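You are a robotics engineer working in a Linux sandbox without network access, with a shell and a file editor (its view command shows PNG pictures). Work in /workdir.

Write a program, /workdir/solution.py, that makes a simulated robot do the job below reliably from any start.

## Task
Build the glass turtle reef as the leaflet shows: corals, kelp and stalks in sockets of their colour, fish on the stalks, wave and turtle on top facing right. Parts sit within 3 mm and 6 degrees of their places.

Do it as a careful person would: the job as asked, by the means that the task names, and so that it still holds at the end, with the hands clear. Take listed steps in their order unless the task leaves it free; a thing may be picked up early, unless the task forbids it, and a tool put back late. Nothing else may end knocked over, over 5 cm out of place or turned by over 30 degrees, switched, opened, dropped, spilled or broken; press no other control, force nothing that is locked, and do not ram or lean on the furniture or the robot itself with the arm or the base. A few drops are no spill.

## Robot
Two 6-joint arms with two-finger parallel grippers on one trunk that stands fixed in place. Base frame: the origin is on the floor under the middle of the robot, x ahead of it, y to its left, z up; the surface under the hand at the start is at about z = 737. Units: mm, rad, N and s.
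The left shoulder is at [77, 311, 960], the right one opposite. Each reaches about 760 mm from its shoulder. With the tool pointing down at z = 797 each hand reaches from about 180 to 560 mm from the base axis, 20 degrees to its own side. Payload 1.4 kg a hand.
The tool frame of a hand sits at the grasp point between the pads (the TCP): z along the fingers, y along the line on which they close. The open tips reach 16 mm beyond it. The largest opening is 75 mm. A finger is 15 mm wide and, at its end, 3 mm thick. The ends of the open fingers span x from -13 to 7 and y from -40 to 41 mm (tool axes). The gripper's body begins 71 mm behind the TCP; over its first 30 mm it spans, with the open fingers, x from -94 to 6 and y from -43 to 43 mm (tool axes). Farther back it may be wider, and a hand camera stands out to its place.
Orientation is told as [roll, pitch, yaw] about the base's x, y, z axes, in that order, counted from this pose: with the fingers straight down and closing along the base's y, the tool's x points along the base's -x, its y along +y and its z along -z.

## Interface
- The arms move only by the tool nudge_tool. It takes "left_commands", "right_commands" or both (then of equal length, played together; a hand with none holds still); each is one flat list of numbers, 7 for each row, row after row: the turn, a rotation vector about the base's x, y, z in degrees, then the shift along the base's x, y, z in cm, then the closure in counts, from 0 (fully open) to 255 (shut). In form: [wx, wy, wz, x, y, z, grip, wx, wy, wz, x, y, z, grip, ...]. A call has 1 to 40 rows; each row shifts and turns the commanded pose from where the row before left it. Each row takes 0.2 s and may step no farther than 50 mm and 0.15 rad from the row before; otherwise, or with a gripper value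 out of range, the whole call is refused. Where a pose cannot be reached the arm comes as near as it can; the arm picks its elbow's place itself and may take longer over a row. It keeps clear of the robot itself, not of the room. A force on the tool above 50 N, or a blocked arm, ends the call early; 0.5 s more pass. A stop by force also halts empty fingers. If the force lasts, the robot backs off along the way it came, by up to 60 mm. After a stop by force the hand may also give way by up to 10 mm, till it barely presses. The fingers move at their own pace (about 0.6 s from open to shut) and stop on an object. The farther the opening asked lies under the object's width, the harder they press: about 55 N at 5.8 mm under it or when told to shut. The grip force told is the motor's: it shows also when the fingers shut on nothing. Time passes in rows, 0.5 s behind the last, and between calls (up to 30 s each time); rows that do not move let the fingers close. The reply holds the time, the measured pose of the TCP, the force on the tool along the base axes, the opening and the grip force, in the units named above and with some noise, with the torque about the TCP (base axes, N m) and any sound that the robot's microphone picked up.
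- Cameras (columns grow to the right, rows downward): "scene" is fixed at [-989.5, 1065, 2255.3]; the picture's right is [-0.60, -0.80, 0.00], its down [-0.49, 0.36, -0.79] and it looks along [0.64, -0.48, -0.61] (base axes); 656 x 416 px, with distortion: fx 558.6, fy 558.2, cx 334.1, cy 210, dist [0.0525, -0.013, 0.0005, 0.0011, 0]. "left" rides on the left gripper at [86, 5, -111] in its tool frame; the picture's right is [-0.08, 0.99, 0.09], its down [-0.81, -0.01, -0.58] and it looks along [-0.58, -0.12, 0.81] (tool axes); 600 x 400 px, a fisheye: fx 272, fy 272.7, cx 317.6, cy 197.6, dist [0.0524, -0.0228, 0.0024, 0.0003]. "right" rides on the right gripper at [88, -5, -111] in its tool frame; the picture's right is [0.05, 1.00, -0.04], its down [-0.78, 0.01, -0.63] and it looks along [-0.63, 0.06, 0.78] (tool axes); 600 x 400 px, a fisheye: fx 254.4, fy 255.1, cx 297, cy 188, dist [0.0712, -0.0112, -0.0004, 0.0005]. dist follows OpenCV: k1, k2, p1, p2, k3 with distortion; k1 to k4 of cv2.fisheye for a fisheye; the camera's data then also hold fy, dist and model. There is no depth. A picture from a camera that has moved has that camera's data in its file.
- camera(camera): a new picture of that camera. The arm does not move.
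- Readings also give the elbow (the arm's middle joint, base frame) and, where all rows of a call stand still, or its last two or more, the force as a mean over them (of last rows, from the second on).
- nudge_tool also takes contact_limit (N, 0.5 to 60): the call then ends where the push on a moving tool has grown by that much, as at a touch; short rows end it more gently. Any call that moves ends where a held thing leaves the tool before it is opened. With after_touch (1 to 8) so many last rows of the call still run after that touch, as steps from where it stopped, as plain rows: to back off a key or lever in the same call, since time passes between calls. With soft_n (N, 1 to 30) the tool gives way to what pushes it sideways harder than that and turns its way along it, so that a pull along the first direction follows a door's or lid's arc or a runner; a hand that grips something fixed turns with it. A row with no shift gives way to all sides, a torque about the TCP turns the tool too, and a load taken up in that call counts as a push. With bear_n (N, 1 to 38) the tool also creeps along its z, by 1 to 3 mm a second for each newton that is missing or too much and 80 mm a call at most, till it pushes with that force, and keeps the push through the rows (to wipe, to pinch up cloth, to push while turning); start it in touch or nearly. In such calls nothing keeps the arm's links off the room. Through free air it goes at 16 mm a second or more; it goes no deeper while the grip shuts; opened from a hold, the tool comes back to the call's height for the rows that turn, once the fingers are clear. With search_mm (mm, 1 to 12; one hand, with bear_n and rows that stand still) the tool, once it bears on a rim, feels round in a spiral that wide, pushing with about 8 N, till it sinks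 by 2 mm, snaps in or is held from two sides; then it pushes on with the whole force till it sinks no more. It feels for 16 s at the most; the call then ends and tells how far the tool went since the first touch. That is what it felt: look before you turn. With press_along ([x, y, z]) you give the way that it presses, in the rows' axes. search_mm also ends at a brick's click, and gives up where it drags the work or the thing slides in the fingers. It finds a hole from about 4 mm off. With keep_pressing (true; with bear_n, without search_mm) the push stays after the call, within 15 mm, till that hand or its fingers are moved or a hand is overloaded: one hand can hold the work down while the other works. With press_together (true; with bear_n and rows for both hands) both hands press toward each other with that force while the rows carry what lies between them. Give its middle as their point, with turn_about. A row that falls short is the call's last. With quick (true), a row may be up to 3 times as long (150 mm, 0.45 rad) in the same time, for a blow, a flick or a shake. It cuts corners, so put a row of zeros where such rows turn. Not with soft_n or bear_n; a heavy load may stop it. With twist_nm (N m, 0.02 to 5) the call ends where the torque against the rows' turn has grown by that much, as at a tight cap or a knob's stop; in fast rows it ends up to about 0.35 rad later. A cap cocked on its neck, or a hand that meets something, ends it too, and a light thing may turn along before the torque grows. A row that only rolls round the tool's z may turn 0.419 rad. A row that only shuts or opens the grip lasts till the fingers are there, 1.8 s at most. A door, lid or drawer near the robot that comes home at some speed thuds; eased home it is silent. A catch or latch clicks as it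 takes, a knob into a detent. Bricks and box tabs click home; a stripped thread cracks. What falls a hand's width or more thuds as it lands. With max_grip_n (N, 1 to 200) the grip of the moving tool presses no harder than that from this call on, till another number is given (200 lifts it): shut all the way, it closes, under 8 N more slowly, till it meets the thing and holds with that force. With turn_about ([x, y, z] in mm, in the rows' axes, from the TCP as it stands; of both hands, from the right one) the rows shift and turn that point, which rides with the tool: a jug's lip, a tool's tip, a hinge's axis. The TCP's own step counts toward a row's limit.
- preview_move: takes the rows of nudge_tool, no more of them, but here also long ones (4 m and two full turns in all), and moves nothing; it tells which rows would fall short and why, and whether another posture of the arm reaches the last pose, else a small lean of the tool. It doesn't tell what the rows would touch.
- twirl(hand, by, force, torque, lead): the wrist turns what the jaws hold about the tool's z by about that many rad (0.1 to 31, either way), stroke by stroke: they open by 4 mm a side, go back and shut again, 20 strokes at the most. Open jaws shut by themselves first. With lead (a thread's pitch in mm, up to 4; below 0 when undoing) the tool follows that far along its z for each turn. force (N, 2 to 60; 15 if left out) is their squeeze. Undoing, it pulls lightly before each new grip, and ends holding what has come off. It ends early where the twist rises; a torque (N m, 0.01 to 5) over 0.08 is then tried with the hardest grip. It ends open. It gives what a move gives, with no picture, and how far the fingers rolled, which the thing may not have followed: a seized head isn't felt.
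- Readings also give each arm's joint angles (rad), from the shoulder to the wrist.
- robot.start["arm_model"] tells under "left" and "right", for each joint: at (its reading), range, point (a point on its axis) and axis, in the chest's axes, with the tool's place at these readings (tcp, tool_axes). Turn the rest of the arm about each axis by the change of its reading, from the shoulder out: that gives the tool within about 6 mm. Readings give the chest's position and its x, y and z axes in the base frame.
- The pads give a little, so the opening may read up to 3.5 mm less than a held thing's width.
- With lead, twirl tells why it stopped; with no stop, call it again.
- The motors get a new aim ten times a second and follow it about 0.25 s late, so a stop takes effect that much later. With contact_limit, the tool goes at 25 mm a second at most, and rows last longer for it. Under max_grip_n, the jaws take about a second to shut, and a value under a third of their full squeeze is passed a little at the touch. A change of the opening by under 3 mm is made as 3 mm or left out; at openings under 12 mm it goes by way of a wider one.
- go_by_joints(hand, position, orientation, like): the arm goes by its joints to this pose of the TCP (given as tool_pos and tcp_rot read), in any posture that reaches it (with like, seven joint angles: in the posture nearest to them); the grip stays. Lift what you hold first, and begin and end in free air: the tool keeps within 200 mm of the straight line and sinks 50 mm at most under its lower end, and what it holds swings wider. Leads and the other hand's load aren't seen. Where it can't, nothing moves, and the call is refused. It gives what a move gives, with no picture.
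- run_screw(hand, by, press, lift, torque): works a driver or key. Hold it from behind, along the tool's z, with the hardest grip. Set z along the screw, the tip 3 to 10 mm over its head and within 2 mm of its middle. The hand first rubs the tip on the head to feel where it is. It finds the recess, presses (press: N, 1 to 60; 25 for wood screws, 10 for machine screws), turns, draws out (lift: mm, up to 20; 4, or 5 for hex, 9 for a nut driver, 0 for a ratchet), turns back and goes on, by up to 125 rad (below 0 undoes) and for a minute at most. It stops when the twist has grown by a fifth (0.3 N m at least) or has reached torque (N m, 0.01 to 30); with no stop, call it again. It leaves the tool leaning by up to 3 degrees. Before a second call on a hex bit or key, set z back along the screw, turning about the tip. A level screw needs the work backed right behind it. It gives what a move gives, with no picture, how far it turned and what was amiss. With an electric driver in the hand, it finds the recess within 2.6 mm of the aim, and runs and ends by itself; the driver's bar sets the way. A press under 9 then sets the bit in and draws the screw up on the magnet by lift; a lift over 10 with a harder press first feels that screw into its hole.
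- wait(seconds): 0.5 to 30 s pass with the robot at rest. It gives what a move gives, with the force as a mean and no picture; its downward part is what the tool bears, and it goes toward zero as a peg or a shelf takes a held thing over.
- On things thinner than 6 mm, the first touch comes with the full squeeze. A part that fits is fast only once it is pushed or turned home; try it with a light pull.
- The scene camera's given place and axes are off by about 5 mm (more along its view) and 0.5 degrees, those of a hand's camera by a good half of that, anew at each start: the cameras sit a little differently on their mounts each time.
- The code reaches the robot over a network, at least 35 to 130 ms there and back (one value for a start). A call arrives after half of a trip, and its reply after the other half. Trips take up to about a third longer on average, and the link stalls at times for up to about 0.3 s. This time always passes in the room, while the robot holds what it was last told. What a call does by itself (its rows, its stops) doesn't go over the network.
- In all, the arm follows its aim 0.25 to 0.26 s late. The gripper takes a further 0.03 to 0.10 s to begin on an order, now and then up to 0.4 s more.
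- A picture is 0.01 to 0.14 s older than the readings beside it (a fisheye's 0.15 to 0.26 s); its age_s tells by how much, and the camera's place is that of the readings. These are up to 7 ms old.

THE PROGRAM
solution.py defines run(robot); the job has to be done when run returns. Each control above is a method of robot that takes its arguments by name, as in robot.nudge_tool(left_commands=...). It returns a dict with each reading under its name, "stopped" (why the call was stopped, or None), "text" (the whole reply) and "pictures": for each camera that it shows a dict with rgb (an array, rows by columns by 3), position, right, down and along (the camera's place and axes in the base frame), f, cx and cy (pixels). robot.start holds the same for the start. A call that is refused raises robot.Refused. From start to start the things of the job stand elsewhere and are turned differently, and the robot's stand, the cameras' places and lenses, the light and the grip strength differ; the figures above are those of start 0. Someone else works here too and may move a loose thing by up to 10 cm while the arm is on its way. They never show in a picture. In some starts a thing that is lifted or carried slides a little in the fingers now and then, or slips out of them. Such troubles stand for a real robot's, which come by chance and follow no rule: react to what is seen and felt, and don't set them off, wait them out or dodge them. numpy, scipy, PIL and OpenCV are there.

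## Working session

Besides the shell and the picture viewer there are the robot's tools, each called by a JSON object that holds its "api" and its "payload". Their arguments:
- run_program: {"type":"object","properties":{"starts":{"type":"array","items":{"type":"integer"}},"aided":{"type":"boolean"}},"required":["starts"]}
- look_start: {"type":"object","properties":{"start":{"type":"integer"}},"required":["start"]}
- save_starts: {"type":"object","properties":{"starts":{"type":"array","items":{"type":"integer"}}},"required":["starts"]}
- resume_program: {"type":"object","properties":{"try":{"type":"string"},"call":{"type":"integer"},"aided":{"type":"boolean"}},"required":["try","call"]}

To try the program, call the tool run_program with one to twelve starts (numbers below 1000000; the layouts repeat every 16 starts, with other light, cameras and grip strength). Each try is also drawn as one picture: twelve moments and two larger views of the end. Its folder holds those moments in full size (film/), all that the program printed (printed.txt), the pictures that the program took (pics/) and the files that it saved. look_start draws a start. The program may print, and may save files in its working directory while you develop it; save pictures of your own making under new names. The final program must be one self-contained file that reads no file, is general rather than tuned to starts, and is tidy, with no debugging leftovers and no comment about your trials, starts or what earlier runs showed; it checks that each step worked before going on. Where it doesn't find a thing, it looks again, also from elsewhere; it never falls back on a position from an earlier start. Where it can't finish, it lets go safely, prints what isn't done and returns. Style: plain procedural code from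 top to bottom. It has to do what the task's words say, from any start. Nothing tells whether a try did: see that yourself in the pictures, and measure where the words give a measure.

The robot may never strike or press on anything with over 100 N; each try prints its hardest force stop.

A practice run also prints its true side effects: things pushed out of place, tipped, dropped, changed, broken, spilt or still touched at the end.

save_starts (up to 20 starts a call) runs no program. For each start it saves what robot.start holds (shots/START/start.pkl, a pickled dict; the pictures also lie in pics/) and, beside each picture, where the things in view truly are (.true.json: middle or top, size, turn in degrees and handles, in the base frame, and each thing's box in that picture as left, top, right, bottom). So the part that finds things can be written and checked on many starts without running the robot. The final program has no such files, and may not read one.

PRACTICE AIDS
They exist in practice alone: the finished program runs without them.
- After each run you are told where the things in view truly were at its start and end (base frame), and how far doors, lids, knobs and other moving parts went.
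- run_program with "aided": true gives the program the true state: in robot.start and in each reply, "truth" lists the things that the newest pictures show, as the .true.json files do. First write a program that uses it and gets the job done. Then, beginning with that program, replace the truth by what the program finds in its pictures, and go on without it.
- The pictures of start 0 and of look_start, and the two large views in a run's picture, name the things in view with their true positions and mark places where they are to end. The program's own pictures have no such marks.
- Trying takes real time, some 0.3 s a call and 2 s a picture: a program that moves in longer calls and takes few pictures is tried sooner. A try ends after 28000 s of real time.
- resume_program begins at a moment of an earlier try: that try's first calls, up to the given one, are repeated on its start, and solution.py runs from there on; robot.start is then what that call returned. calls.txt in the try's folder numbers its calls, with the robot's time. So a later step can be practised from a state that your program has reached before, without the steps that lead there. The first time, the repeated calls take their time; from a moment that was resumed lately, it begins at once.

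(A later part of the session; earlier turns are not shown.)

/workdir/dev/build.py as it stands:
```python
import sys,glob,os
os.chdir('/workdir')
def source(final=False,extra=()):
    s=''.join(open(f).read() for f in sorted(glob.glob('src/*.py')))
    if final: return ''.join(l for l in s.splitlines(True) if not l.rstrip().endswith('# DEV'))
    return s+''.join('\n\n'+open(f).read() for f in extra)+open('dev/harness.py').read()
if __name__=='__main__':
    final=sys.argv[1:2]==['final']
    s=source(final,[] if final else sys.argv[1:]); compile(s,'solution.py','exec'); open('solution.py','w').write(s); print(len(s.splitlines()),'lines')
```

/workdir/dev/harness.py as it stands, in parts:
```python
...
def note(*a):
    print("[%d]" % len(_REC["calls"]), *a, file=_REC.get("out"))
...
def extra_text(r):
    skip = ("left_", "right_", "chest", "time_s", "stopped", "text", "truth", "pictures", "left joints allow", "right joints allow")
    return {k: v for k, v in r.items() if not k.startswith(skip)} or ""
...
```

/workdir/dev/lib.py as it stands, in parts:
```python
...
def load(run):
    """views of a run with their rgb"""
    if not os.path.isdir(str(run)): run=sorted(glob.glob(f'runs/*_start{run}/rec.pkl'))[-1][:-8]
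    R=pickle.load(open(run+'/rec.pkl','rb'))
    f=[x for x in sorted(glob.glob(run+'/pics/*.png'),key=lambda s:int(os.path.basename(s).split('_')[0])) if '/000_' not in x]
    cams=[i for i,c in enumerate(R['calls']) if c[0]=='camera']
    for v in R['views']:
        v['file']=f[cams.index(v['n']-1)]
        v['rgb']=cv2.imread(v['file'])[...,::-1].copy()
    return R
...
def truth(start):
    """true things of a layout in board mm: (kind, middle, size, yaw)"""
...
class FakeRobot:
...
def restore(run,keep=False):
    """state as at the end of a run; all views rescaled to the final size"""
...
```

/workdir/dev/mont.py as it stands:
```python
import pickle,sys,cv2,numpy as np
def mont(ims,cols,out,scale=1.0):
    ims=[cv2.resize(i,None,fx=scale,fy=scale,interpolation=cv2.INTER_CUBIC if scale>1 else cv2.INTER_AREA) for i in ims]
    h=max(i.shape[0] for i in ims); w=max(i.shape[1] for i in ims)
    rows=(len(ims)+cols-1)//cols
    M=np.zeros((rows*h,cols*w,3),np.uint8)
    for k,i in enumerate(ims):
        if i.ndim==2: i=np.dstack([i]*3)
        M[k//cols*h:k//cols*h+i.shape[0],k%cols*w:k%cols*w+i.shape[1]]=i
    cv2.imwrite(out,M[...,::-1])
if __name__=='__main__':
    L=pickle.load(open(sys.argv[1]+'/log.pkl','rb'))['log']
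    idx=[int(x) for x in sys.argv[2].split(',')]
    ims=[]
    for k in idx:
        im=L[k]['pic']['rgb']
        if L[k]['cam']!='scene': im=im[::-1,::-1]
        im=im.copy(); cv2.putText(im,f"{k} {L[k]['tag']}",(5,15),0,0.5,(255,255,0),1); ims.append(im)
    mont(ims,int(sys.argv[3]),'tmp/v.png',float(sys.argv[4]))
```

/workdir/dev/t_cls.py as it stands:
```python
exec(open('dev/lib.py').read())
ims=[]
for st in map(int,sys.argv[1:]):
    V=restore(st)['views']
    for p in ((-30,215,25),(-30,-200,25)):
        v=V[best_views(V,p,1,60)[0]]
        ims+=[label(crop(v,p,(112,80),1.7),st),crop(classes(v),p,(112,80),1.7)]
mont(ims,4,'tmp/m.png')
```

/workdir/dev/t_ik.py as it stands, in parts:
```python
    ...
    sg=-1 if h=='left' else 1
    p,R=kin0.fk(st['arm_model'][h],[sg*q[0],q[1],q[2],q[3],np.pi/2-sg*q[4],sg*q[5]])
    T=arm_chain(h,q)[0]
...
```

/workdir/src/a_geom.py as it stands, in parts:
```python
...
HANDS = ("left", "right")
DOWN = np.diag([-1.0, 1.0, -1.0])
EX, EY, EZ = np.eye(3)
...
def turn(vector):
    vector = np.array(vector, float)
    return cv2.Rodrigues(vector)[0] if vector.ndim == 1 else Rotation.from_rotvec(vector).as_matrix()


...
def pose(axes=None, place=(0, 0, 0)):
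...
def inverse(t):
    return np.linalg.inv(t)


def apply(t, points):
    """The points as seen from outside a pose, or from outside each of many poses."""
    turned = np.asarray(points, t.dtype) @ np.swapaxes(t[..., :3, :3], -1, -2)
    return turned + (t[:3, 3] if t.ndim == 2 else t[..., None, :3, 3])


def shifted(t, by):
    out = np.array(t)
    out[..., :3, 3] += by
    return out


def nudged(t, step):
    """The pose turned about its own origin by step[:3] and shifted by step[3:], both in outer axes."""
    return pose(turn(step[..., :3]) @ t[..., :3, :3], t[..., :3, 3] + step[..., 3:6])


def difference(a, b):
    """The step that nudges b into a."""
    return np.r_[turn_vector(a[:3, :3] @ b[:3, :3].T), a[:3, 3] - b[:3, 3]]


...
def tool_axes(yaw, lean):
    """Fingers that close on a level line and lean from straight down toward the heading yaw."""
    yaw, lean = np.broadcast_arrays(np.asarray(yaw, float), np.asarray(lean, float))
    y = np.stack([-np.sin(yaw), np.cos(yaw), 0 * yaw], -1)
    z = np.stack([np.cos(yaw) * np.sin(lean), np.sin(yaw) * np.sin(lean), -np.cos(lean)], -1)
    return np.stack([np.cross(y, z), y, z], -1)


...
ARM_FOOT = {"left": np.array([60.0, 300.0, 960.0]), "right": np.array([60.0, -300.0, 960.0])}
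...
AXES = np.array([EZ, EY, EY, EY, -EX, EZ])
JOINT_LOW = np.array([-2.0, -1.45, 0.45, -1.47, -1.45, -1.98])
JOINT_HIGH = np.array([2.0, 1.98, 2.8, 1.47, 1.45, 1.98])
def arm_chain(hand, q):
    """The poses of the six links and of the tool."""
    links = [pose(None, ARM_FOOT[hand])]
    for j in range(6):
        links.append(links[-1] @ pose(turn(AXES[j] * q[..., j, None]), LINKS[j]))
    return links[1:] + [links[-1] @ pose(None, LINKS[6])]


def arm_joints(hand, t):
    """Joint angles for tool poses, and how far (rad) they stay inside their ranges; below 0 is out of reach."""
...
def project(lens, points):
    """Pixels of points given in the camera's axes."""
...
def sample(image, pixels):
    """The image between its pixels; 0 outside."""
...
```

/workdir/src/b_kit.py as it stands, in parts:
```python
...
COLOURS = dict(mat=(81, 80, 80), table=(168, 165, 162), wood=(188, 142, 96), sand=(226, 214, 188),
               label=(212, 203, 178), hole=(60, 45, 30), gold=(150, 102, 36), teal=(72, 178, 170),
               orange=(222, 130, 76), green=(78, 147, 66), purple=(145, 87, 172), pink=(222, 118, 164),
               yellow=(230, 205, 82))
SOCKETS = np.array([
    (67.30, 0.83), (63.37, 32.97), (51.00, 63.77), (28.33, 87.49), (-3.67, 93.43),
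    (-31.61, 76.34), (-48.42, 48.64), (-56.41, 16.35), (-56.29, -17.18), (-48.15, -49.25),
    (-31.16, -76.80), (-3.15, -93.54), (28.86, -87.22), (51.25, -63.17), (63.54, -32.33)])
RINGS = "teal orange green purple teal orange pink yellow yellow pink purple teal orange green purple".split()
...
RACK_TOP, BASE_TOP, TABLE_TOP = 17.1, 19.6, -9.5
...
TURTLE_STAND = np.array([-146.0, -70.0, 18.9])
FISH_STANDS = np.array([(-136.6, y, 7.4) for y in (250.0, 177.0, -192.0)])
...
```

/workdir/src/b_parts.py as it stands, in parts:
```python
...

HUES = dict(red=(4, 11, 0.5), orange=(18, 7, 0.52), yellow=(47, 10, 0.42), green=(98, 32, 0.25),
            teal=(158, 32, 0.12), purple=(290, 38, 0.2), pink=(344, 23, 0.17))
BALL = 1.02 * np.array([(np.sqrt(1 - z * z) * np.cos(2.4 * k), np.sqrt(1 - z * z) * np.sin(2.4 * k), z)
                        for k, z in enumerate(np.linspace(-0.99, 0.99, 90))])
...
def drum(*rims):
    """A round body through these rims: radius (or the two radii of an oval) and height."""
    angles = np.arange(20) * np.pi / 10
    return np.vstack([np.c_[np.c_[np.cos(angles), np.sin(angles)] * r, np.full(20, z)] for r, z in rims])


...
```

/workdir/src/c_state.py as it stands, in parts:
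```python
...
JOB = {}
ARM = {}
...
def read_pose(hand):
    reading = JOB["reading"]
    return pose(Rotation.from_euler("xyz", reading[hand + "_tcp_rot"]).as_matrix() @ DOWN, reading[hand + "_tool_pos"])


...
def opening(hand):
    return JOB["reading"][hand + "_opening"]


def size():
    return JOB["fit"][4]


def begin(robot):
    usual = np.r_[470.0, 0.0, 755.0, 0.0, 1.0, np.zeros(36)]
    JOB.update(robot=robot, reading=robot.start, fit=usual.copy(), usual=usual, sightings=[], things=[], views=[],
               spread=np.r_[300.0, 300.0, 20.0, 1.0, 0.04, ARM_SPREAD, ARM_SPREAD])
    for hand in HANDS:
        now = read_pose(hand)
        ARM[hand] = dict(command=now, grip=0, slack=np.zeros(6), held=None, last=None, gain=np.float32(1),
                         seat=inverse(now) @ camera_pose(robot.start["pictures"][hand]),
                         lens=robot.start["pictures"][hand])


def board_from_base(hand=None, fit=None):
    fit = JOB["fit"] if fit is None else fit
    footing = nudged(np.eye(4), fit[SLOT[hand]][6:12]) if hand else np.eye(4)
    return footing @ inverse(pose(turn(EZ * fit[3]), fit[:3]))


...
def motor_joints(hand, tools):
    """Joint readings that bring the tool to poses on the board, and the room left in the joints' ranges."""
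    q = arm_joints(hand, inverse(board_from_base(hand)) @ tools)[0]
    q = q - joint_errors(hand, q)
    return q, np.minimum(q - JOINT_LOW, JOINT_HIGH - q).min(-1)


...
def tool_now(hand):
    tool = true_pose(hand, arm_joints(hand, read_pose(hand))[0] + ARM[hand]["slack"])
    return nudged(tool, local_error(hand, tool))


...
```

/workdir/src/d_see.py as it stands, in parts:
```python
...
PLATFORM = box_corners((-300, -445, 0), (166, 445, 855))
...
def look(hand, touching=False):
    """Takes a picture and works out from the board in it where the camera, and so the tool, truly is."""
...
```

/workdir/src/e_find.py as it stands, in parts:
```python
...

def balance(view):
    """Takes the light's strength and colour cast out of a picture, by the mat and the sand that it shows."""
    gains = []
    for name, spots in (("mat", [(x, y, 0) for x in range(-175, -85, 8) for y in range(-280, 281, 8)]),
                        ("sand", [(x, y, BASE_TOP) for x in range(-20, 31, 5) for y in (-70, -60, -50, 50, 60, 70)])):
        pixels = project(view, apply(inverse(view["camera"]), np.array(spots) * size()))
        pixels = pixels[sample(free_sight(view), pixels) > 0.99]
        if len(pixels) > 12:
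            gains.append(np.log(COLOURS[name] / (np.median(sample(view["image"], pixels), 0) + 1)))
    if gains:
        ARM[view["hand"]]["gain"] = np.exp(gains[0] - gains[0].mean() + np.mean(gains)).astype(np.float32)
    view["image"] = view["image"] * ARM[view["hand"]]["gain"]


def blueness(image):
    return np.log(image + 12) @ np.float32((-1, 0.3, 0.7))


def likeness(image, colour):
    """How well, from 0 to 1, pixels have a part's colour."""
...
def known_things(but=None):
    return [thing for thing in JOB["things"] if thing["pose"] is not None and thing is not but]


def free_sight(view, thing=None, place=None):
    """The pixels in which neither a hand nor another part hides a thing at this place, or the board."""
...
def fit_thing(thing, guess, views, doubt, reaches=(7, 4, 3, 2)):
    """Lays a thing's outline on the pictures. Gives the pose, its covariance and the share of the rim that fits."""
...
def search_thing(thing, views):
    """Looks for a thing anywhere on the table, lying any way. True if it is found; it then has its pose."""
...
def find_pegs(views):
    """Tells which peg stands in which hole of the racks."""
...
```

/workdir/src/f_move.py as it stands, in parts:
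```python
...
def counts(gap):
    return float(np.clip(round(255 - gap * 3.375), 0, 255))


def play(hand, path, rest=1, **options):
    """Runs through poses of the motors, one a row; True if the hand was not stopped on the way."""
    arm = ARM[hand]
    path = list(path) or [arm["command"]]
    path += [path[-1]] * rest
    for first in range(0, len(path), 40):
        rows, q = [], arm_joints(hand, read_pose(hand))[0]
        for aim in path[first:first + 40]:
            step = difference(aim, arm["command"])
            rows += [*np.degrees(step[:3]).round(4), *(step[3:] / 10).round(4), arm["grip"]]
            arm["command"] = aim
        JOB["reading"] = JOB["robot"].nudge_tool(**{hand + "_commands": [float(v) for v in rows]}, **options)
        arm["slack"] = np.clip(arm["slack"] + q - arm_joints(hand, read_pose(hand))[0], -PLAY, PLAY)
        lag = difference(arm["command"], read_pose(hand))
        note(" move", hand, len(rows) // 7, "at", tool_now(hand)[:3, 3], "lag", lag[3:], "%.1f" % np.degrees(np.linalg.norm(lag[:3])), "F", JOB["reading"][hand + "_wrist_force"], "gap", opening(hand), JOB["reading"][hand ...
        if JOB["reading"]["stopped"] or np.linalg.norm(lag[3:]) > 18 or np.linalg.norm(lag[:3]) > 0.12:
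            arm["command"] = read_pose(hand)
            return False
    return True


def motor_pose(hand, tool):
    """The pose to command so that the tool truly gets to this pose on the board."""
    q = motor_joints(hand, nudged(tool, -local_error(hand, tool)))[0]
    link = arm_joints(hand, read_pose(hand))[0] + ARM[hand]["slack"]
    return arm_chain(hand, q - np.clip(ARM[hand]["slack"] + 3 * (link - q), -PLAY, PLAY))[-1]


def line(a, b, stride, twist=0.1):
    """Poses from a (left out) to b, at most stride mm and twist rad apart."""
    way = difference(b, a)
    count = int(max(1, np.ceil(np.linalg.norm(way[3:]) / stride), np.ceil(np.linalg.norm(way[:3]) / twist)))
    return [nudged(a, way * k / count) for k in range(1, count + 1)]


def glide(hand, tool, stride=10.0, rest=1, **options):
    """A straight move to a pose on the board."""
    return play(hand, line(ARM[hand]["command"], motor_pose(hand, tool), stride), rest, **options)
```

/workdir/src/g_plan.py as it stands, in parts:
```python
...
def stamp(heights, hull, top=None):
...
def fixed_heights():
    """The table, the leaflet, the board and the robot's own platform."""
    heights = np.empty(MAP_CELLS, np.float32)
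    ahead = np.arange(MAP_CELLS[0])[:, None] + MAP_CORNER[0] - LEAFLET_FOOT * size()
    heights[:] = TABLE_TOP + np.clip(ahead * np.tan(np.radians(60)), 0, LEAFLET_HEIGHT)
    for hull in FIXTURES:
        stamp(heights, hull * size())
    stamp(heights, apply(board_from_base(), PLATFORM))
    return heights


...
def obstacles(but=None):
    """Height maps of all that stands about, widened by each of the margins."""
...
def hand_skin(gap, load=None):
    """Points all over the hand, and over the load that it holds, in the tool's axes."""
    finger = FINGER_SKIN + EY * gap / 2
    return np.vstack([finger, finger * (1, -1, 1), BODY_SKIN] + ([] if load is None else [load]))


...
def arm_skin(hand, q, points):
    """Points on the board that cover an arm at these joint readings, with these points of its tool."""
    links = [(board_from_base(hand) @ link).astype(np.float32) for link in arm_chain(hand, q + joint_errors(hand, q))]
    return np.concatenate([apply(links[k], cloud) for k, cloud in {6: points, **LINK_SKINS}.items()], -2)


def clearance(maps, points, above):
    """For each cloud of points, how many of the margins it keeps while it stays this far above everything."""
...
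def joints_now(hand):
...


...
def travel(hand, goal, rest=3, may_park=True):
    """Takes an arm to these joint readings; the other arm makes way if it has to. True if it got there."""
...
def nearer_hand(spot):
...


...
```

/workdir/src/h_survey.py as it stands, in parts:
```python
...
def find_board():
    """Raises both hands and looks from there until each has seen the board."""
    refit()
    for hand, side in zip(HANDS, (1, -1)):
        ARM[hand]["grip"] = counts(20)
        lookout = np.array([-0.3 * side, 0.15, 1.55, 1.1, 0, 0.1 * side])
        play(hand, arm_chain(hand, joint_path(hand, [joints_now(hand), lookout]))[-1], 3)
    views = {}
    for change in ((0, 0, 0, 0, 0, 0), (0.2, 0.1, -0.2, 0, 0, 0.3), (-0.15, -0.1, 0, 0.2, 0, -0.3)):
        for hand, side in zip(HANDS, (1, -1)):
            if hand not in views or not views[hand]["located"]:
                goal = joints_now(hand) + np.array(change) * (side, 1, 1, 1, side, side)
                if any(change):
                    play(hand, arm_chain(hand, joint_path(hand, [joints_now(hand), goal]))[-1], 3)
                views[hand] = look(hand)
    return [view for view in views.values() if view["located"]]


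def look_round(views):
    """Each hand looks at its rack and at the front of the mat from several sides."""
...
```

```bash
cd /workdir; cat > dev/t_hue.py <<'EOF'
exec(open('dev/lib.py').read())
print('      ring:orange pink yellow | wood  stag  fish  anem brain  (hue,sat)')
for st in map(int,sys.argv[1:]):
  T,s=truth(st); VV=restore(st)['views']
  for hand in HANDS:
    C={}
    for v in [v for v in VV[2:] if v['hand']==hand and v['located']]:
        im=cv2.GaussianBlur(v['image'],(0,0),.8); S=v['sight'].astype(np.float32)
        def add(k,P):
            px=project(v,apply(inverse(v['camera']),np.array(P).reshape(-1,3)*size())); C.setdefault(k,[]).extend(sample(im,px[sample(S,px)>.99]))
        for p,c in zip(SOCKETS,RINGS): add(c,drum((8.3,BASE_TOP))+np.r_[p,0])
        add('wood',[(x,y,17) for x in (-33,33) for y in (-265,-240,-190,-160,160,190,240,265)])
        for k,p,t in T: add(k,p/s+[0,0,dict(brain=8,anemone=0,staghorn=-3,kelp=-12,fish=3).get(k,0)]+BALL[::9]*3)
    o=[]
    for k in 'orange pink yellow wood staghorn fish anemone brain'.split():
        if not C[k]: o.append('  - -  '); continue
        h=cv2.cvtColor(np.array(C[k],np.float32)[None],cv2.COLOR_RGB2HSV)[0]; o.append('%3.0f %.2f'%(np.median((h[:,0]+180)%360-180),np.median(h[:,1])))
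    print(st,hand[0],' | '.join(o))
EOF
python3 dev/t_hue.py 16 17 18 19 20 22 23 24 25 27 28 30 39; rm tmp/m.png; python3 dev/t_cls.py 39 22; grep "posture" runs/011_start27/notes.txt | cut -c150-700
```

```text
      ring:orange pink yellow | wood  stag  fish  anem brain  (hue,sat)
16 l  21 0.64 | -24 0.51 |  45 0.72 |  33 0.47 |  16 0.60 |  10 0.62 |  -9 0.33 |  42 0.63
16 r  26 0.65 | -17 0.51 |  48 0.75 |  37 0.53 |  21 0.77 |  15 0.62 |  -4 0.53 |  44 0.76
17 l  18 0.60 | -30 0.51 |  43 0.68 |  29 0.51 |  22 0.79 |   5 0.60 |  -3 0.47 |  43 0.79
17 r  18 0.55 | -28 0.48 |  43 0.65 |  31 0.50 |  23 0.70 |   4 0.55 |  -8 0.49 |  46 0.69
18 l  19 0.66 | -25 0.51 |  45 0.71 |  33 0.50 |  20 0.79 |  13 0.67 |   0 0.31 |  44 0.70
18 r  20 0.72 | -23 0.57 |  44 0.79 |  34 0.55 |  20 0.78 |  13 0.61 |   5 0.52 |  42 0.83
19 l  25 0.67 | -16 0.46 |  50 0.69 |  34 0.50 |  21 0.75 |  14 0.68 |  -1 0.32 |  41 0.75
19 r  22 0.70 | -22 0.51 |  47 0.74 |  30 0.50 |  15 0.73 |   8 0.66 | -10 0.53 |  39 0.75
20 l  18 0.71 | -26 0.56 |  43 0.77 |  33 0.56 |  22 0.87 |   8 0.67 |  -6 0.46 |  46 0.87
20 r  20 0.66 | -24 0.51 |  45 0.73 |  33 0.59 |  22 0.82 |   9 0.71 |  -8 0.43 |  43 0.89
22 l  22 0.63 | -29 0.46 |  51 0.65 |  34 0.52 |  24 0.86 |   6 0.67 | -15 0.44 |  46 0.71
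22 r  23 0.66 | -22 0.48 |  48 0.65 |  37 0.47 |  26 0.82 |   8 0.61 |  -5 0.46 |  49 0.78
23 l  18 0.72 | -26 0.54 |  44 0.75 |  30 0.52 |  14 0.74 |   3 0.57 |  -6 0.45 |  37 0.76
23 r  21 0.77 | -20 0.56 |  46 0.76 |  34 0.54 |  19 0.76 |   9 0.59 |  -4 0.45 |  42 0.71
24 l  20 0.60 | -30 0.46 |  50 0.61 |  32 0.50 |  18 0.68 |   1 0.58 |  -2 0.53 |  41 0.73
24 r  23 0.73 | -22 0.53 |  46 0.75 |  36 0.53 |  22 0.83 |   4 0.47 |  -3 0.52 |  46 0.72
25 l  27 0.63 | -24 0.46 |  58 0.61 |  32 0.48 |  23 0.79 |   8 0.58 | -11 0.42 |  46 0.80
25 r  29 0.60 | -20 0.39 |  58 0.54 |  36 0.46 |  27 0.78 |  11 0.64 |  -5 0.48 |  49 0.66
27 l  36 0.28 | -42 0.16 |  65 0.22 |  37 0.42 |  27 0.71 |  11 0.72 |   0 0.47 |  47 0.81
27 r  33 0.18 | -58 0.15 |  67 0.18 |  32 0.40 |  21 0.47 |   2 0.46 | -12 0.38 |  43 0.66
28 l  25 0.69 | -23 0.51 |  52 0.67 |  34 0.52 |  23 0.84 |  12 0.67 | -13 0.50 |  47 0.75
28 r  23 0.58 | -25 0.45 |  53 0.56 |  32 0.52 |  21 0.66 |   7 0.57 | -14 0.54 |  43 0.81
30 l  26 0.79 | -16 0.54 |  51 0.81 |  32 0.55 |  22 0.76 |  13 0.74 |   2 0.44 |  45 0.62
30 r  22 0.81 | -20 0.57 |  46 0.84 |  28 0.51 |  19 0.72 |   8 0.66 |  -3 0.54 |  42 0.82
39 l  27 0.49 | -19 0.35 |  53 0.50 |  36 0.49 |  27 0.77 |  16 0.68 | -11 0.42 |  46 0.79
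39 r  24 0.51 | -18 0.40 |  48 0.56 |  33 0.54 |  22 0.59 |  12 0.66 | -19 0.45 |  44 0.89
hed as far as the arm can': "row 18 (row 18: the arm can't take that pose from this posture; short by 13.0 mm and 0.017 rad)"}
```

View /workdir/tmp/m.png

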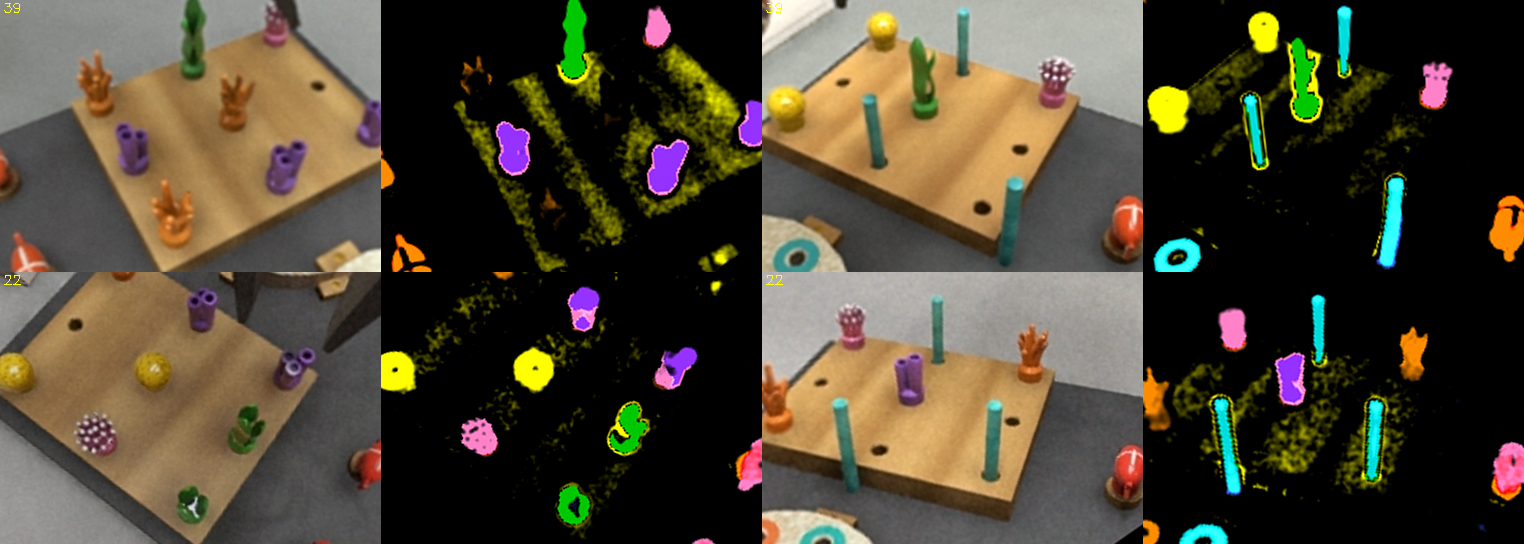

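```bash
cd /workdir; python3 - <<'EOF'
s=open('/workdir/src/e_find.py').read()
a=s.index('def balance'); b=s.index('def blueness')
s=s[:a]+'''def balance(view):
    """Takes the light's strength and the camera's colour cast out of a picture, by the surfaces that it shows."""
    seen, free = ARM[view["hand"]]["colours"], free_sight(view)
    for name, xs, ys, z in (("mat", range(-175, -85, 8), range(0, 281, 8), 0),
                            ("sand", range(-20, 31, 5), (50, 60, 70), BASE_TOP),
                            ("wood", (-45, -33, -21, 21, 33, 45), range(160, 275, 8), RACK_TOP)):
        spots = np.array([(x, y * side, z) for x in xs for y in ys for side in (-1, 1)]) * size()
        pixels = project(view, apply(inverse(view["camera"]), spots))
        pixels = pixels[sample(free, pixels) > 0.99]
        if len(pixels) > 15 and view["located"]:
            seen[name] = np.median(sample(view["image"], pixels), 0) + 0.1
    gain = np.divide(COLOURS["mat"], seen["mat"])
    gain *= np.sqrt(sum(COLOURS["sand"]) / (gain @ seen["sand"]))
    red, green, blue = gain * seen["wood"]
    tint = WOOD_HUE / 60 - (green - blue) / max(red - blue, 20)
    view["image"] = np.maximum(view["image"] @ np.float32(gain[:, None] * [[1, tint, 0], [0, 1, 0], [0, -tint, 1]]), 0)


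'''+s[b:]
open('/workdir/src/e_find.py','w').write(s)
s=open('/workdir/src/c_state.py').read()
s=s.replace("gain=np.float32(1)","colours=dict(COLOURS)")
open('/workdir/src/c_state.py','w').write(s)
s=open('/workdir/src/b_parts.py').read()
s=s.replace("HUES = dict(red=(4, 11, 0.5), orange=(18, 7, 0.52), yellow=(47, 10, 0.42),","WOOD_HUE = 33\nHUES = dict(red=(6, 13, 0.47), orange=(20.5, 8.5, 0.55), yellow=(48, 11, 0.5),")
open('/workdir/src/b_parts.py','w').write(s)
exec(open('dev/lib.py').read())
R=load(27); begin(FakeRobot(R['start'])); JOB['reading']=[c for c in R['calls'][:43] if c[0]=='nudge_tool'][-1][2]
T=read_pose('right')
for k,r in enumerate(np.reshape(R['calls'][43][1]['right_commands'],(-1,7))[:20]):
    T=nudged(T,np.r_[np.radians(r[:3]),r[3:6]*10])
    if k>13: print(k+1,arm_joints('right',T))
print(R['calls'][43][2]['right_joint angles'],[j['range'] for j in R['start']['arm_model']['right']['joints']])
EOF
cat > dev/x_fold.py <<'EOF'
def run(robot):
    begin(robot)
    for rows in ([0,0,0,4.5,0,1,0],[0,0,0,3,0,3,0],[0,0,0,2,0,0,0],[0,0,0,0,-4.5,0,0],[0,8,0,3,0,3,0],[0,0,0,1,0,0,0]):
        r=robot.preview_move(left_commands=rows); note(rows,r['text'],[k for k in r])
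    for hand, side in zip(HANDS, (1, -1)):
        q=np.array([-0.3 * side, 0.15, 1.55, 1.1, 0, 0.1 * side]); T=arm_chain(hand,q)[-1]
        try:
            r=robot.go_by_joints(hand=hand,position=T[:3,3].tolist(),orientation=Rotation.from_matrix(T[:3,:3]@DOWN).as_euler('xyz').tolist()); note(T[:3,3],r[hand+'_tool_pos'],r[hand+'_joint angles'],r['time_s'],extra_text(r))
        except robot.Refused as e: pass
    1/0
EOF
python3 dev/build.py dev/x_fold.py
```

```text
15 (array([ 0.75,  0.95,  0.24,  1.27, -0.06,  1.01]), np.float64(-0.22465411975008337))
16 (array([ 0.72,  0.93,  0.24,  1.25, -0.06,  1.01]), np.float64(-0.22773533558756714))
17 (array([ 0.69,  0.91,  0.24,  1.24, -0.07,  1.01]), np.float64(-0.2307387133616537))
18 (array([ 0.66,  0.89,  0.24,  1.22, -0.08,  1.  ]), np.float64(-0.23366213451818024))
19 (array([ 0.63,  0.87,  0.24,  1.2 , -0.09,  1.  ]), np.float64(-0.23650130543058162))
20 (array([ 0.6 ,  0.84,  0.24,  1.19, -0.1 ,  0.99]), np.float64(-0.239252774393308))
1193 linesTraceback (most recent call last):
  File "<stdin>", line 35, in <module>
KeyError: 'joints'
```

{"api": "run_program", "payload": {"starts": [29]}}

```text
start 29: the program crashed; ended at 4 s after 8 calls; force stops 0; side effects: none; picture: runs/012_start29/film.png
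truly, at the start (base frame, mm): brain coral middle [365.0, -241.0, 786.0], turned 16.0 degrees; anemone middle [461.0, 211.0, 788.0], turned -102.0 degrees; tube sponge middle [326.0, 199.0, 790.0], turned -4.0 degrees; fish stalk middle [432.0, -235.0, 796.0], turned 166.0 degrees; staghorn coral middle [452.0, 314.0, 791.0], turned 12.0 degrees; kelp frond middle [394.0, 205.0, 802.0], turned -112.0 degrees; tube sponge middle [317.0, 302.0, 790.0], turned -28.0 degrees; fish stalk middle [423.0, -132.0, 796.0], turned 137.0 degrees; staghorn coral middle [384.0, 308.0, 791.0], turned -119.0 degrees; kelp frond middle [491.0, -127.0, 802.0], turned 5.0 degrees; tube sponge middle [428.0, -184.0, 790.0], turned -70.0 degrees; fish stalk middle [332.0, -132.0, 794.0], turned 82.0 degrees; staghorn coral middle [500.0, -229.0, 791.0], turned 108.0 degrees; anemone middle [389.0, 256.0, 788.0], turned 138.0 degrees; brain coral middle [321.0, 251.0, 786.0], turned -156.0 degrees; little fish middle [246.0, 283.0, 782.0], turned -85.0 degrees
truly, at the end (base frame, mm): brain coral middle [365.0, -241.0, 786.0], turned 16.0 degrees; anemone middle [461.0, 211.0, 788.0], turned -102.0 degrees; tube sponge middle [326.0, 199.0, 790.0], turned -4.0 degrees; fish stalk middle [432.0, -235.0, 796.0], turned 166.0 degrees; staghorn coral middle [452.0, 314.0, 791.0], turned 12.0 degrees; kelp frond middle [394.0, 205.0, 802.0], turned -112.0 degrees; tube sponge middle [317.0, 302.0, 790.0], turned -28.0 degrees; fish stalk middle [423.0, -132.0, 796.0], turned 137.0 degrees; staghorn coral middle [384.0, 308.0, 791.0], turned -119.0 degrees; kelp frond middle [491.0, -127.0, 802.0], turned 5.0 degrees; tube sponge middle [428.0, -184.0, 790.0], turned -70.0 degrees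; fish stalk middle [332.0, -132.0, 794.0], turned 82.0 degrees; staghorn coral middle [500.0, -229.0, 791.0], turned 108.0 degrees; anemone middle [389.0, 256.0, 788.0], turned 138.0 degrees; brain coral middle [321.0, 251.0, 786.0], turned -156.0 degrees; little fish middle [246.0, 283.0, 782.0], turned -85.0 degrees
Traceback (most recent call last):
  File "solution.py", line 1188, in run
    try: _run(_Rec(robot))
         ~~~~^^^^^^^^^^^^^
  File "solution.py", line 1160, in run
    1/0
    ~^~
ZeroDivisionError: division by zero
```

```bash
cd /workdir; head -9 runs/012_start29/notes.txt | cut -c1-420
```

```text
[1] [0, 0, 0, 4.5, 0, 1, 0] every row is in reach ['stopped', 'text', 'every row is in reach', 'pictures']
[2] [0, 0, 0, 3, 0, 3, 0] left hand would fall short: row 1 (row 1: the arm would meet the robot's body; short by 42.0 mm and 0.0 rad; another posture of the arm reaches the last pose) ['stopped', 'text', 'left hand would fall short', 'pictures']
[3] [0, 0, 0, 2, 0, 0, 0] every row is in reach ['stopped', 'text', 'every row is in reach', 'pictures']
[4] [0, 0, 0, 0, -4.5, 0, 0] left hand would fall short: row 1 (row 1: the arm would meet the robot's body; short by 43.0 mm and 0.0 rad; no clear posture reaches the last pose from here; it does with the tool turned by [-0.384, 0.14, -0.314] rad about the base axes) ['stopped', 'text', 'left hand would fall short', 'pictures']
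[5] [0, 8, 0, 3, 0, 3, 0] left hand would fall short: row 1 (row 1: the arm would meet the robot's body; short by 42.0 mm and 0.14 rad; another posture of the arm reaches the last pose) ['stopped', 'text', 'left hand would fall short', 'pictures']
[6] [0, 0, 0, 1, 0, 0, 0] every row is in reach ['stopped', 'text', 'every row is in reach', 'pictures']
[7] [ 395.08  200.95 1007.89] [395.4, 201.8, 1008.7] [0.298, 0.147, 0.0, 1.553, 1.096, 1.573, -0.096] 2.2 
[8] [ 395.08 -200.95 1007.89] [395.4, -201.7, 1008.2] [0.298, 0.145, 0.0, 1.555, 1.094, 1.569, -0.106] 3.9 
[8] Traceback (most recent call last):
```

```bash
cd /workdir; grep -E "^\[(9|2[0-9]|3[0-9]|4[0-4])\] +(move|route) right" runs/011_start27/notes.txt | cut -c1-130; python3 -c "
exec(open('dev/lib.py').read())
R=load(27); print(R['calls'][43][2]['right_joint angles']); print(str(R['start']['arm_model']['right'])[:900])"
```

```text
[9]  move right 6 at [-211.74 -323.71  166.78] lag [-7.43  9.41 -3.72] 2.7 F [-0.1, -0.1, -0.5] gap 20.0 0.0  {'right hand out of 
[20] route right 0 1.4 14 [5 5]
[21]  move right 17 at [ -23.89 -248.47  178.41] lag [-6.25  9.9  -3.89] 2.5 F [-1.6, 0.1, -0.3] gap 60.0 0.0  
[22] route right 0 1.0 10 [5 5]
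[23]  move right 13 at [ -75.61 -154.65  182.74] lag [-5.44  8.97 -2.68] 2.6 F [2.1, 1.2, 1.0] gap 25.2 0.0  
[24] route right 0 1.5 15 [5 5]
[25]  move right 18 at [-229.94   92.66  174.57] lag [-6.44  8.03 -3.76] 2.3 F [-0.3, -2.3, -0.9] gap 15.1 0.1  
[26] route right 0 1.4 14 [5 5]
[27]  move right 17 at [-166.26  -98.05  171.87] lag [-6.35  9.13 -2.92] 2.1 F [1.0, 1.1, -0.2] gap 35.1 0.1  
[28] route right 0 2.1 21 [5 5]
[29]  move right 21 at [-144.24 -478.89  294.34] lag [-8.34  9.39 -2.97] 2.8 F [1.0, 0.5, -0.3] gap 35.1 0.1  
[38] route right 0 4.6 46 [5 5]
[39]  move right 40 at [-36.88 106.46 138.78] lag [-7.63  9.32 -3.51] 2.1 F [1.4, 2.6, 0.8] gap 35.1 0.1  
[40]  move right 9 at [-137.96  190.79   97.83] lag [-7.42  9.74 -4.69] 2.4 F [0.1, 0.4, 0.9] gap 35.1 0.0  
[41] route right 0 2.5 25 [5 5]
[42]  move right 28 at [-203.4   177.6    97.52] lag [-7.33  8.06 -4.6 ] 2.5 F [-1.0, -4.1, -0.6] gap 35.1 0.0  
[43] route right 5 8.4 46 [5 5]
[44]  move right 40 at [ 71.2   64.45 304.48] lag [-173.29 -232.94 -227.94] 41.0 F [0.0, -0.3, -1.0] gap 35.1 0.1  {'right hand ou
[44] route right 5 8.8 50 [5 5]
[0.675, 0.878, 0.0, 0.293, 1.206, 1.646, 1.011]
{'at': [0.00332, -0.89972, 0.0, 2.86566, 0.49986, 1.58616, -0.26477], 'range': [[-2.58309, 3.01942], [-1.53589, 2.05949], [0.0, 0.0], [0.03491, 3.05433], [-1.53589, 1.53589], [0.03491, 3.10669], [-2.05949, 2.05949]], 'point': [[60.0, -300.0, -40.9], [80.0, -299.9, 0.0], [80.0, -299.9, 0.0], [-126.7, -300.6, 164.2], [122.5, -299.8, 125.2], [199.6, -299.5, 92.2], [190.9, -300.1, 39.9]], 'axis': [[0.0, 0.0, 1.0], [-0.0034, 1.0, 0.0], [0.0, 0.0, 0.0], [-0.0034, 1.0, 0.0], [-0.0034, 1.0, 0.0], [-0.7802, -0.0027, -0.6255], [0.6255, -0.0132, -0.7801]], 'slides': [False, False, False, False, False, False, False], 'tcp': [239.6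, -313.4, -88.7], 'tool_axes': [[-0.7547, -0.2641, -0.6006], [-0.1982, 0.9644, -0.1751], [0.6255, -0.0132, -0.7801]]}
```

```bash
cd /workdir; cat > dev/t_fric.py <<'EOF'
exec(open('dev/lib.py').read())
for run in ('runs/011_start39','runs/010_start26','runs/010_start19','runs/010_start22'):
    R=pickle.load(open(run+'/rec.pkl','rb')); begin(FakeRobot(R['start']))
    for h in HANDS:
        JOB['reading']=R['start']; T=read_pose(h); D=[]
        for name,kw,r in R['calls']:
            if name!='nudge_tool' or h+'_commands' not in kw: continue
            rows=np.reshape(kw[h+'_commands'],(-1,7)); Q=[arm_joints(h,T)[0]]
            for x in rows: T=nudged(T,np.r_[np.radians(x[:3]),x[3:6]*10]); Q.append(arm_joints(h,T)[0])
            JOB['reading']=r
            if len(Q)>8 and not rows[-1,:6].any(): D.append((Q[-1]-arm_joints(h,read_pose(h))[0],Q[-1]-Q[-8]))
        e,d=np.array(D).swapaxes(0,1)*1000; o=[]
        for j in range(6):
            k=abs(d[:,j])>15; A=np.c_[np.sign(d[k,j]),np.ones(k.sum())]; c=np.linalg.lstsq(A,e[k,j],rcond=None)[0]; o.append('%.1f %+.1f ~%.1f'%(*c,np.std(e[k,j]-A@c)))
        print(run[-2:],h[0],len(D),' | '.join(o))
EOF
python3 dev/t_fric.py
```

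```text
39 l 10 0.8 -0.2 ~2.4 | 2.9 -2.1 ~3.4 | 0.8 +0.8 ~6.6 | 1.6 -3.0 ~0.9 | 1.4 +2.1 ~7.4 | 2.6 -0.5 ~3.2
39 r 21 0.4 +0.9 ~3.1 | -0.1 +4.5 ~3.5 | 1.1 +0.8 ~4.5 | 2.6 -1.5 ~5.9 | 4.7 -0.7 ~3.0 | 6.1 -0.1 ~4.9
26 l 7 2.4 -0.9 ~1.9 | -1.9 -7.2 ~1.4 | -7.4 +8.4 ~5.8 | 8.1 +2.3 ~9.5 | 3.9 +0.2 ~1.2 | 7.2 +2.9 ~5.3
26 r 7 -0.4 +0.0 ~1.0 | 1.1 +1.1 ~7.6 | 3.2 +5.1 ~7.3 | 2.5 -2.7 ~2.7 | 6.7 +0.7 ~1.7 | 4.9 -1.6 ~1.6
19 l 7 -0.4 -0.4 ~0.8 | 2.6 -2.2 ~2.2 | 0.6 +2.1 ~2.9 | 3.0 -3.2 ~1.4 | 4.4 -1.6 ~1.5 | 6.3 +1.2 ~1.5
19 r 7 0.2 -0.6 ~0.7 | 3.8 -0.9 ~2.5 | 3.1 -1.4 ~3.4 | 1.5 +0.1 ~4.8 | 6.3 -0.8 ~1.6 | 6.3 -0.3 ~3.3
22 l 7 0.1 +1.1 ~1.2 | 4.2 +3.7 ~1.2 | 2.2 -6.3 ~4.2 | 4.0 +2.7 ~4.6 | 4.2 -0.3 ~1.5 | 7.1 +3.2 ~2.6
22 r 7 0.9 -2.3 ~1.5 | 4.6 +2.4 ~2.3 | 6.9 -4.2 ~1.9 | 5.5 +1.2 ~4.0 | 3.8 -0.3 ~1.8 | 5.6 -2.1 ~1.8
```

```bash
cd /workdir; python3 - <<'EOF'
s=open('/workdir/src/a_geom.py').read()
s=s.replace("-1.45, 0.45,","-1.45, 0.55,")
open('/workdir/src/a_geom.py','w').write(s)
s=open('/workdir/src/f_move.py').read()
s=s.replace('''        if JOB["reading"]["stopped"] or np.linalg.norm(lag[3:]) > 18 or np.linalg.norm(lag[:3]) > 0.12:''','''        if JOB["reading"]["stopped"] or "out of reach" in JOB["reading"]["text"] or np.linalg.norm(lag[3:]) > 25:''')
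a=s.index('def glide')
s=s[:a]+'''def glide(hand, tool, stride=10.0, rest=1, **options):
    """A straight move to a pose on the board."""
    return play(hand, line(ARM[hand]["command"], motor_pose(hand, tool), stride), rest, **options)


def settle(hand, tool, spot, within=0.35):
    """Leads the command on past the joints' friction, till the spot that rides with the tool is where it should be."""
    rider = apply(inverse(tool), spot)
    for _ in range(6):
        miss = spot - apply(tool_now(hand), rider)
        note("  settle", miss)  # DEV
        if np.linalg.norm(miss * (1, 1, 0.4)) < within:
            break
        step = board_from_base(hand)[:3, :3].T @ np.clip(0.7 * miss, -3, 3)
        if not play(hand, [shifted(ARM[hand]["command"], step)], 1):
            break


def grip(hand, gap, **options):
    ARM[hand]["grip"] = counts(gap)
    return play(hand, [], 2, **options)
'''
open('/workdir/src/f_move.py','w').write(s)
s=open('/workdir/src/h_survey.py').read()
s=s.replace('''        ARM[hand]["grip"] = counts(20)
''','''        ARM[hand]["grip"] = counts(20)
        for _ in range(6):
            if joints_now(hand)[1] < -0.45:
                any(play(hand, [shifted(ARM[hand]["command"], (18, 0, rise))], 0) for rise in (30, 14, 5, 0))
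''')
s+='''

def find_things(views):
    """Looks for each part where the kit keeps it, and for the rest all over the table."""
    find_pegs(views)
    for kind, stands, rise in (("fish", FISH_STANDS, 0), ("turtle", [TURTLE_STAND], -12)):
        for thing, stand in zip([thing for thing in JOB["things"] if thing["kind"] == kind], stands):
            home = pose(turn(-EZ * np.pi / 2), (stand + EZ * rise) * size())
            place, _, share = fit_thing(thing, home, views, np.diag([0.01, 0.01, 0.3, 1, 1, 0.3]) ** 2)
            note("home", kind, "%.2f" % share, difference(place, home) * [57, 57, 57, 1, 1, 1])  # DEV
            thing["pose"] = place if share > 0.3 else None
    for thing in JOB["things"][::-1]:
        if thing["pose"] is None:
            search_thing(thing, views)
'''
open('/workdir/src/h_survey.py','w').write(s)
s=open('/workdir/src/g_plan.py').read()
s=s.replace('''    stamp(heights, apply(board_from_base(), PLATFORM))
''','''    for hull in [PLATFORM] + [drum((60, 50)) + foot for foot in ARM_FOOT.values()]:
        stamp(heights, apply(board_from_base(), hull))
''')
open('/workdir/src/g_plan.py','w').write(s)
EOF
cat > src/i_grip.py <<'EOF'


# ---------------------------------------------------------------- choosing a grip

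PAD = np.array([-1.0, 0.0, 6.0])
TIGHTNESS = np.array([np.inf, 6, 3, 1.2, 0.4, 0])


def rate(hand, tools, gap, maps, lift):
    """What speaks against each of these poses for a hand that comes straight down to it; inf rules it out."""
    q, room = motor_joints(hand, tools)
    room = np.minimum(room, motor_joints(hand, shifted(tools, EZ * lift))[1])
    cost = np.where(room > 0.03, 10 * np.maximum(0.2 - room, 0), np.inf)
    if (room > 0.03).any():
        cost[room > 0.03] += TIGHTNESS[clearance(maps, arm_skin(hand, q[room > 0.03], hand_skin(gap)), 1)]
    return cost
EOF
cat > dev/x_feel.py <<'EOF'
def run(robot):
    begin(robot)
    JOB['things']=[dict(kind=k,pose=None,hand=None) for k,n in dict(anemone=2,brain=2,staghorn=3,sponge=3,stalk=3,kelp=2,fish=3,wave=1,turtle=1).items() for _ in range(n)]
    find_things(look_round(find_board()))
    for k,tips in (('anemone',(38,33,27,15)),('brain',(34,24,15)),('staghorn',(44,38,31,23,15)),('sponge',(42,35,27,15)),('kelp',(60,50,40,30,23,15)),('stalk',(58,50,35)),('fish',(22,12,3))):
      for t in sorted([t for t in known_things() if t['kind']==k],key=lambda t:t['pose'][0,3])[:1]:
        p=t['pose'][:3,3]; hand=nearer_hand(p); maps=obstacles(t)
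        for yaw in ((0,.8,1.6,2.4) if k in ('staghorn','sponge','kelp') else (0,) ):
            T=pose(t['pose'][:3,:3]@tool_axes([yaw,yaw+np.pi],0),p+EZ*(15*size()+15)); c=rate(hand,T,32,maps,50)
            if not np.isfinite(c.min()): note('FEEL',k,yaw,'no'); continue
            T=T[c.argmin()]; top=shifted(T,EZ*(tips[0]+2)); ARM[hand]['grip']=counts(32)
            if not travel(hand,motor_joints(hand,top)[0]): continue
            look(hand); out=[]
            for z in tips:
                G=shifted(T,EZ*(z-15)*size()); glide(hand,G,6); settle(hand,G,G[:3,3]); grip(hand,0,max_grip_n=10); a=opening(hand)
                if z==tips[-2]: look(hand,True); grip(hand,0,max_grip_n=200); a=(a,opening(hand),JOB['reading'][hand+'_grasp_force'])
                out.append((z,a)); grip(hand,32)
            note('FEEL',k,yaw,out); glide(hand,top)
    note(size())
EOF
python3 dev/build.py dev/x_feel.py
```

```text
1254 lines
```

{"api": "run_program", "payload": {"starts": [29]}}

```text
start 29: the program ran to its end; ended at 68 s after 38 calls; force stops 0; side effects: none; picture: runs/013_start29/film.png
truly, at the start (base frame, mm): brain coral middle [365.0, -241.0, 786.0], turned 16.0 degrees; anemone middle [461.0, 211.0, 788.0], turned -102.0 degrees; tube sponge middle [326.0, 199.0, 790.0], turned -4.0 degrees; fish stalk middle [432.0, -235.0, 796.0], turned 166.0 degrees; staghorn coral middle [452.0, 314.0, 791.0], turned 12.0 degrees; kelp frond middle [394.0, 205.0, 802.0], turned -112.0 degrees; tube sponge middle [317.0, 302.0, 790.0], turned -28.0 degrees; fish stalk middle [423.0, -132.0, 796.0], turned 137.0 degrees; staghorn coral middle [384.0, 308.0, 791.0], turned -119.0 degrees; kelp frond middle [491.0, -127.0, 802.0], turned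 5.0 degrees; tube sponge middle [428.0, -184.0, 790.0], turned -70.0 degrees; fish stalk middle [332.0, -132.0, 794.0], turned 82.0 degrees; staghorn coral middle [500.0, -229.0, 791.0], turned 108.0 degrees; anemone middle [389.0, 256.0, 788.0], turned 138.0 degrees; brain coral middle [321.0, 251.0, 786.0], turned -156.0 degrees; little fish middle [246.0, 283.0, 782.0], turned -85.0 degrees
truly, at the end (base frame, mm): brain coral middle [365.0, -241.0, 786.0], turned 16.0 degrees; anemone middle [461.0, 211.0, 788.0], turned -102.0 degrees; tube sponge middle [326.0, 199.0, 790.0], turned -4.0 degrees; fish stalk middle [432.0, -235.0, 796.0], turned 166.0 degrees; staghorn coral middle [452.0, 314.0, 791.0], turned 12.0 degrees; kelp frond middle [394.0, 205.0, 802.0], turned -112.0 degrees; tube sponge middle [317.0, 302.0, 790.0], turned -28.0 degrees; fish stalk middle [423.0, -132.0, 796.0], turned 137.0 degrees; staghorn coral middle [384.0, 308.0, 791.0], turned -119.0 degrees; kelp frond middle [491.0, -127.0, 802.0], turned 5.0 degrees; tube sponge middle [428.0, -184.0, 790.0], turned -70.0 degrees; fish stalk middle [332.0, -132.0, 794.0], turned 82.0 degrees; staghorn coral middle [500.0, -229.0, 791.0], turned 108.0 degrees; anemone middle [389.0, 256.0, 788.0], turned 138.0 degrees; brain coral middle [321.0, 251.0, 786.0], turned -156.0 degrees; little fish middle [246.0, 283.0, 782.0], turned -85.0 degrees
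```

```bash
cd /workdir; f=runs/013_start29/notes.txt; grep -E "FEEL|search|home|seat|real|NOT" $f | cut -c1-220; grep -c reach $f; grep -E "settle" $f | sed 's/.*settle//' | head -40 | tr '\n' ' '; tail -3 $f
```

```text
[29] seat left [-5.61  1.98 -0.74] kin [-4.12  2.29  0.61] bloom 0.34 247 0.39
[38] seat right [ 1.77  0.14 -1.64] kin [ 2.12  0.72 -2.79] bloom 0.27 244 0.29
[38] home fish 0.83 [-0.05  0.03  0.48  0.16  0.22  0.27]
[38] home fish 0.84 [-0.16  0.07  1.7   0.16  2.02  0.52]
[38] home fish 0.81 [-0.12  0.1  -2.57  0.84  2.23  0.13]
[38] home turtle 0.69 [ 0.35  0.55  0.03 -0.09 -0.66 -0.01]
[38] search wave [-202.25   12.3    42.64] share 0.00
[38] search stalk [ -91.06 -159.31   31.63] share 0.95 [ -90.81 -159.83   64.33] up [ 0.01 -0.01 -1.  ] x [-0.96  0.28 -0.01]
[38] FEEL anemone 0 no
[38] FEEL brain 0 no
[38] FEEL staghorn 0 no
[38] FEEL staghorn 0.8 no
[38] FEEL staghorn 1.6 no
[38] FEEL staghorn 2.4 no
[38] FEEL sponge 0 no
[38] FEEL sponge 0.8 no
[38] FEEL sponge 1.6 no
[38] FEEL sponge 2.4 no
[38] FEEL kelp 0 no
[38] FEEL kelp 0.8 no
[38] FEEL kelp 1.6 no
[38] FEEL kelp 2.4 no
[38] FEEL stalk 0 no
[38] FEEL fish 0 no
[38] real 64 s cpu 10 s
4
[38] FEEL fish 0 no
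[38] 1.023451109872311
[38] real 64 s cpu 10 s
```

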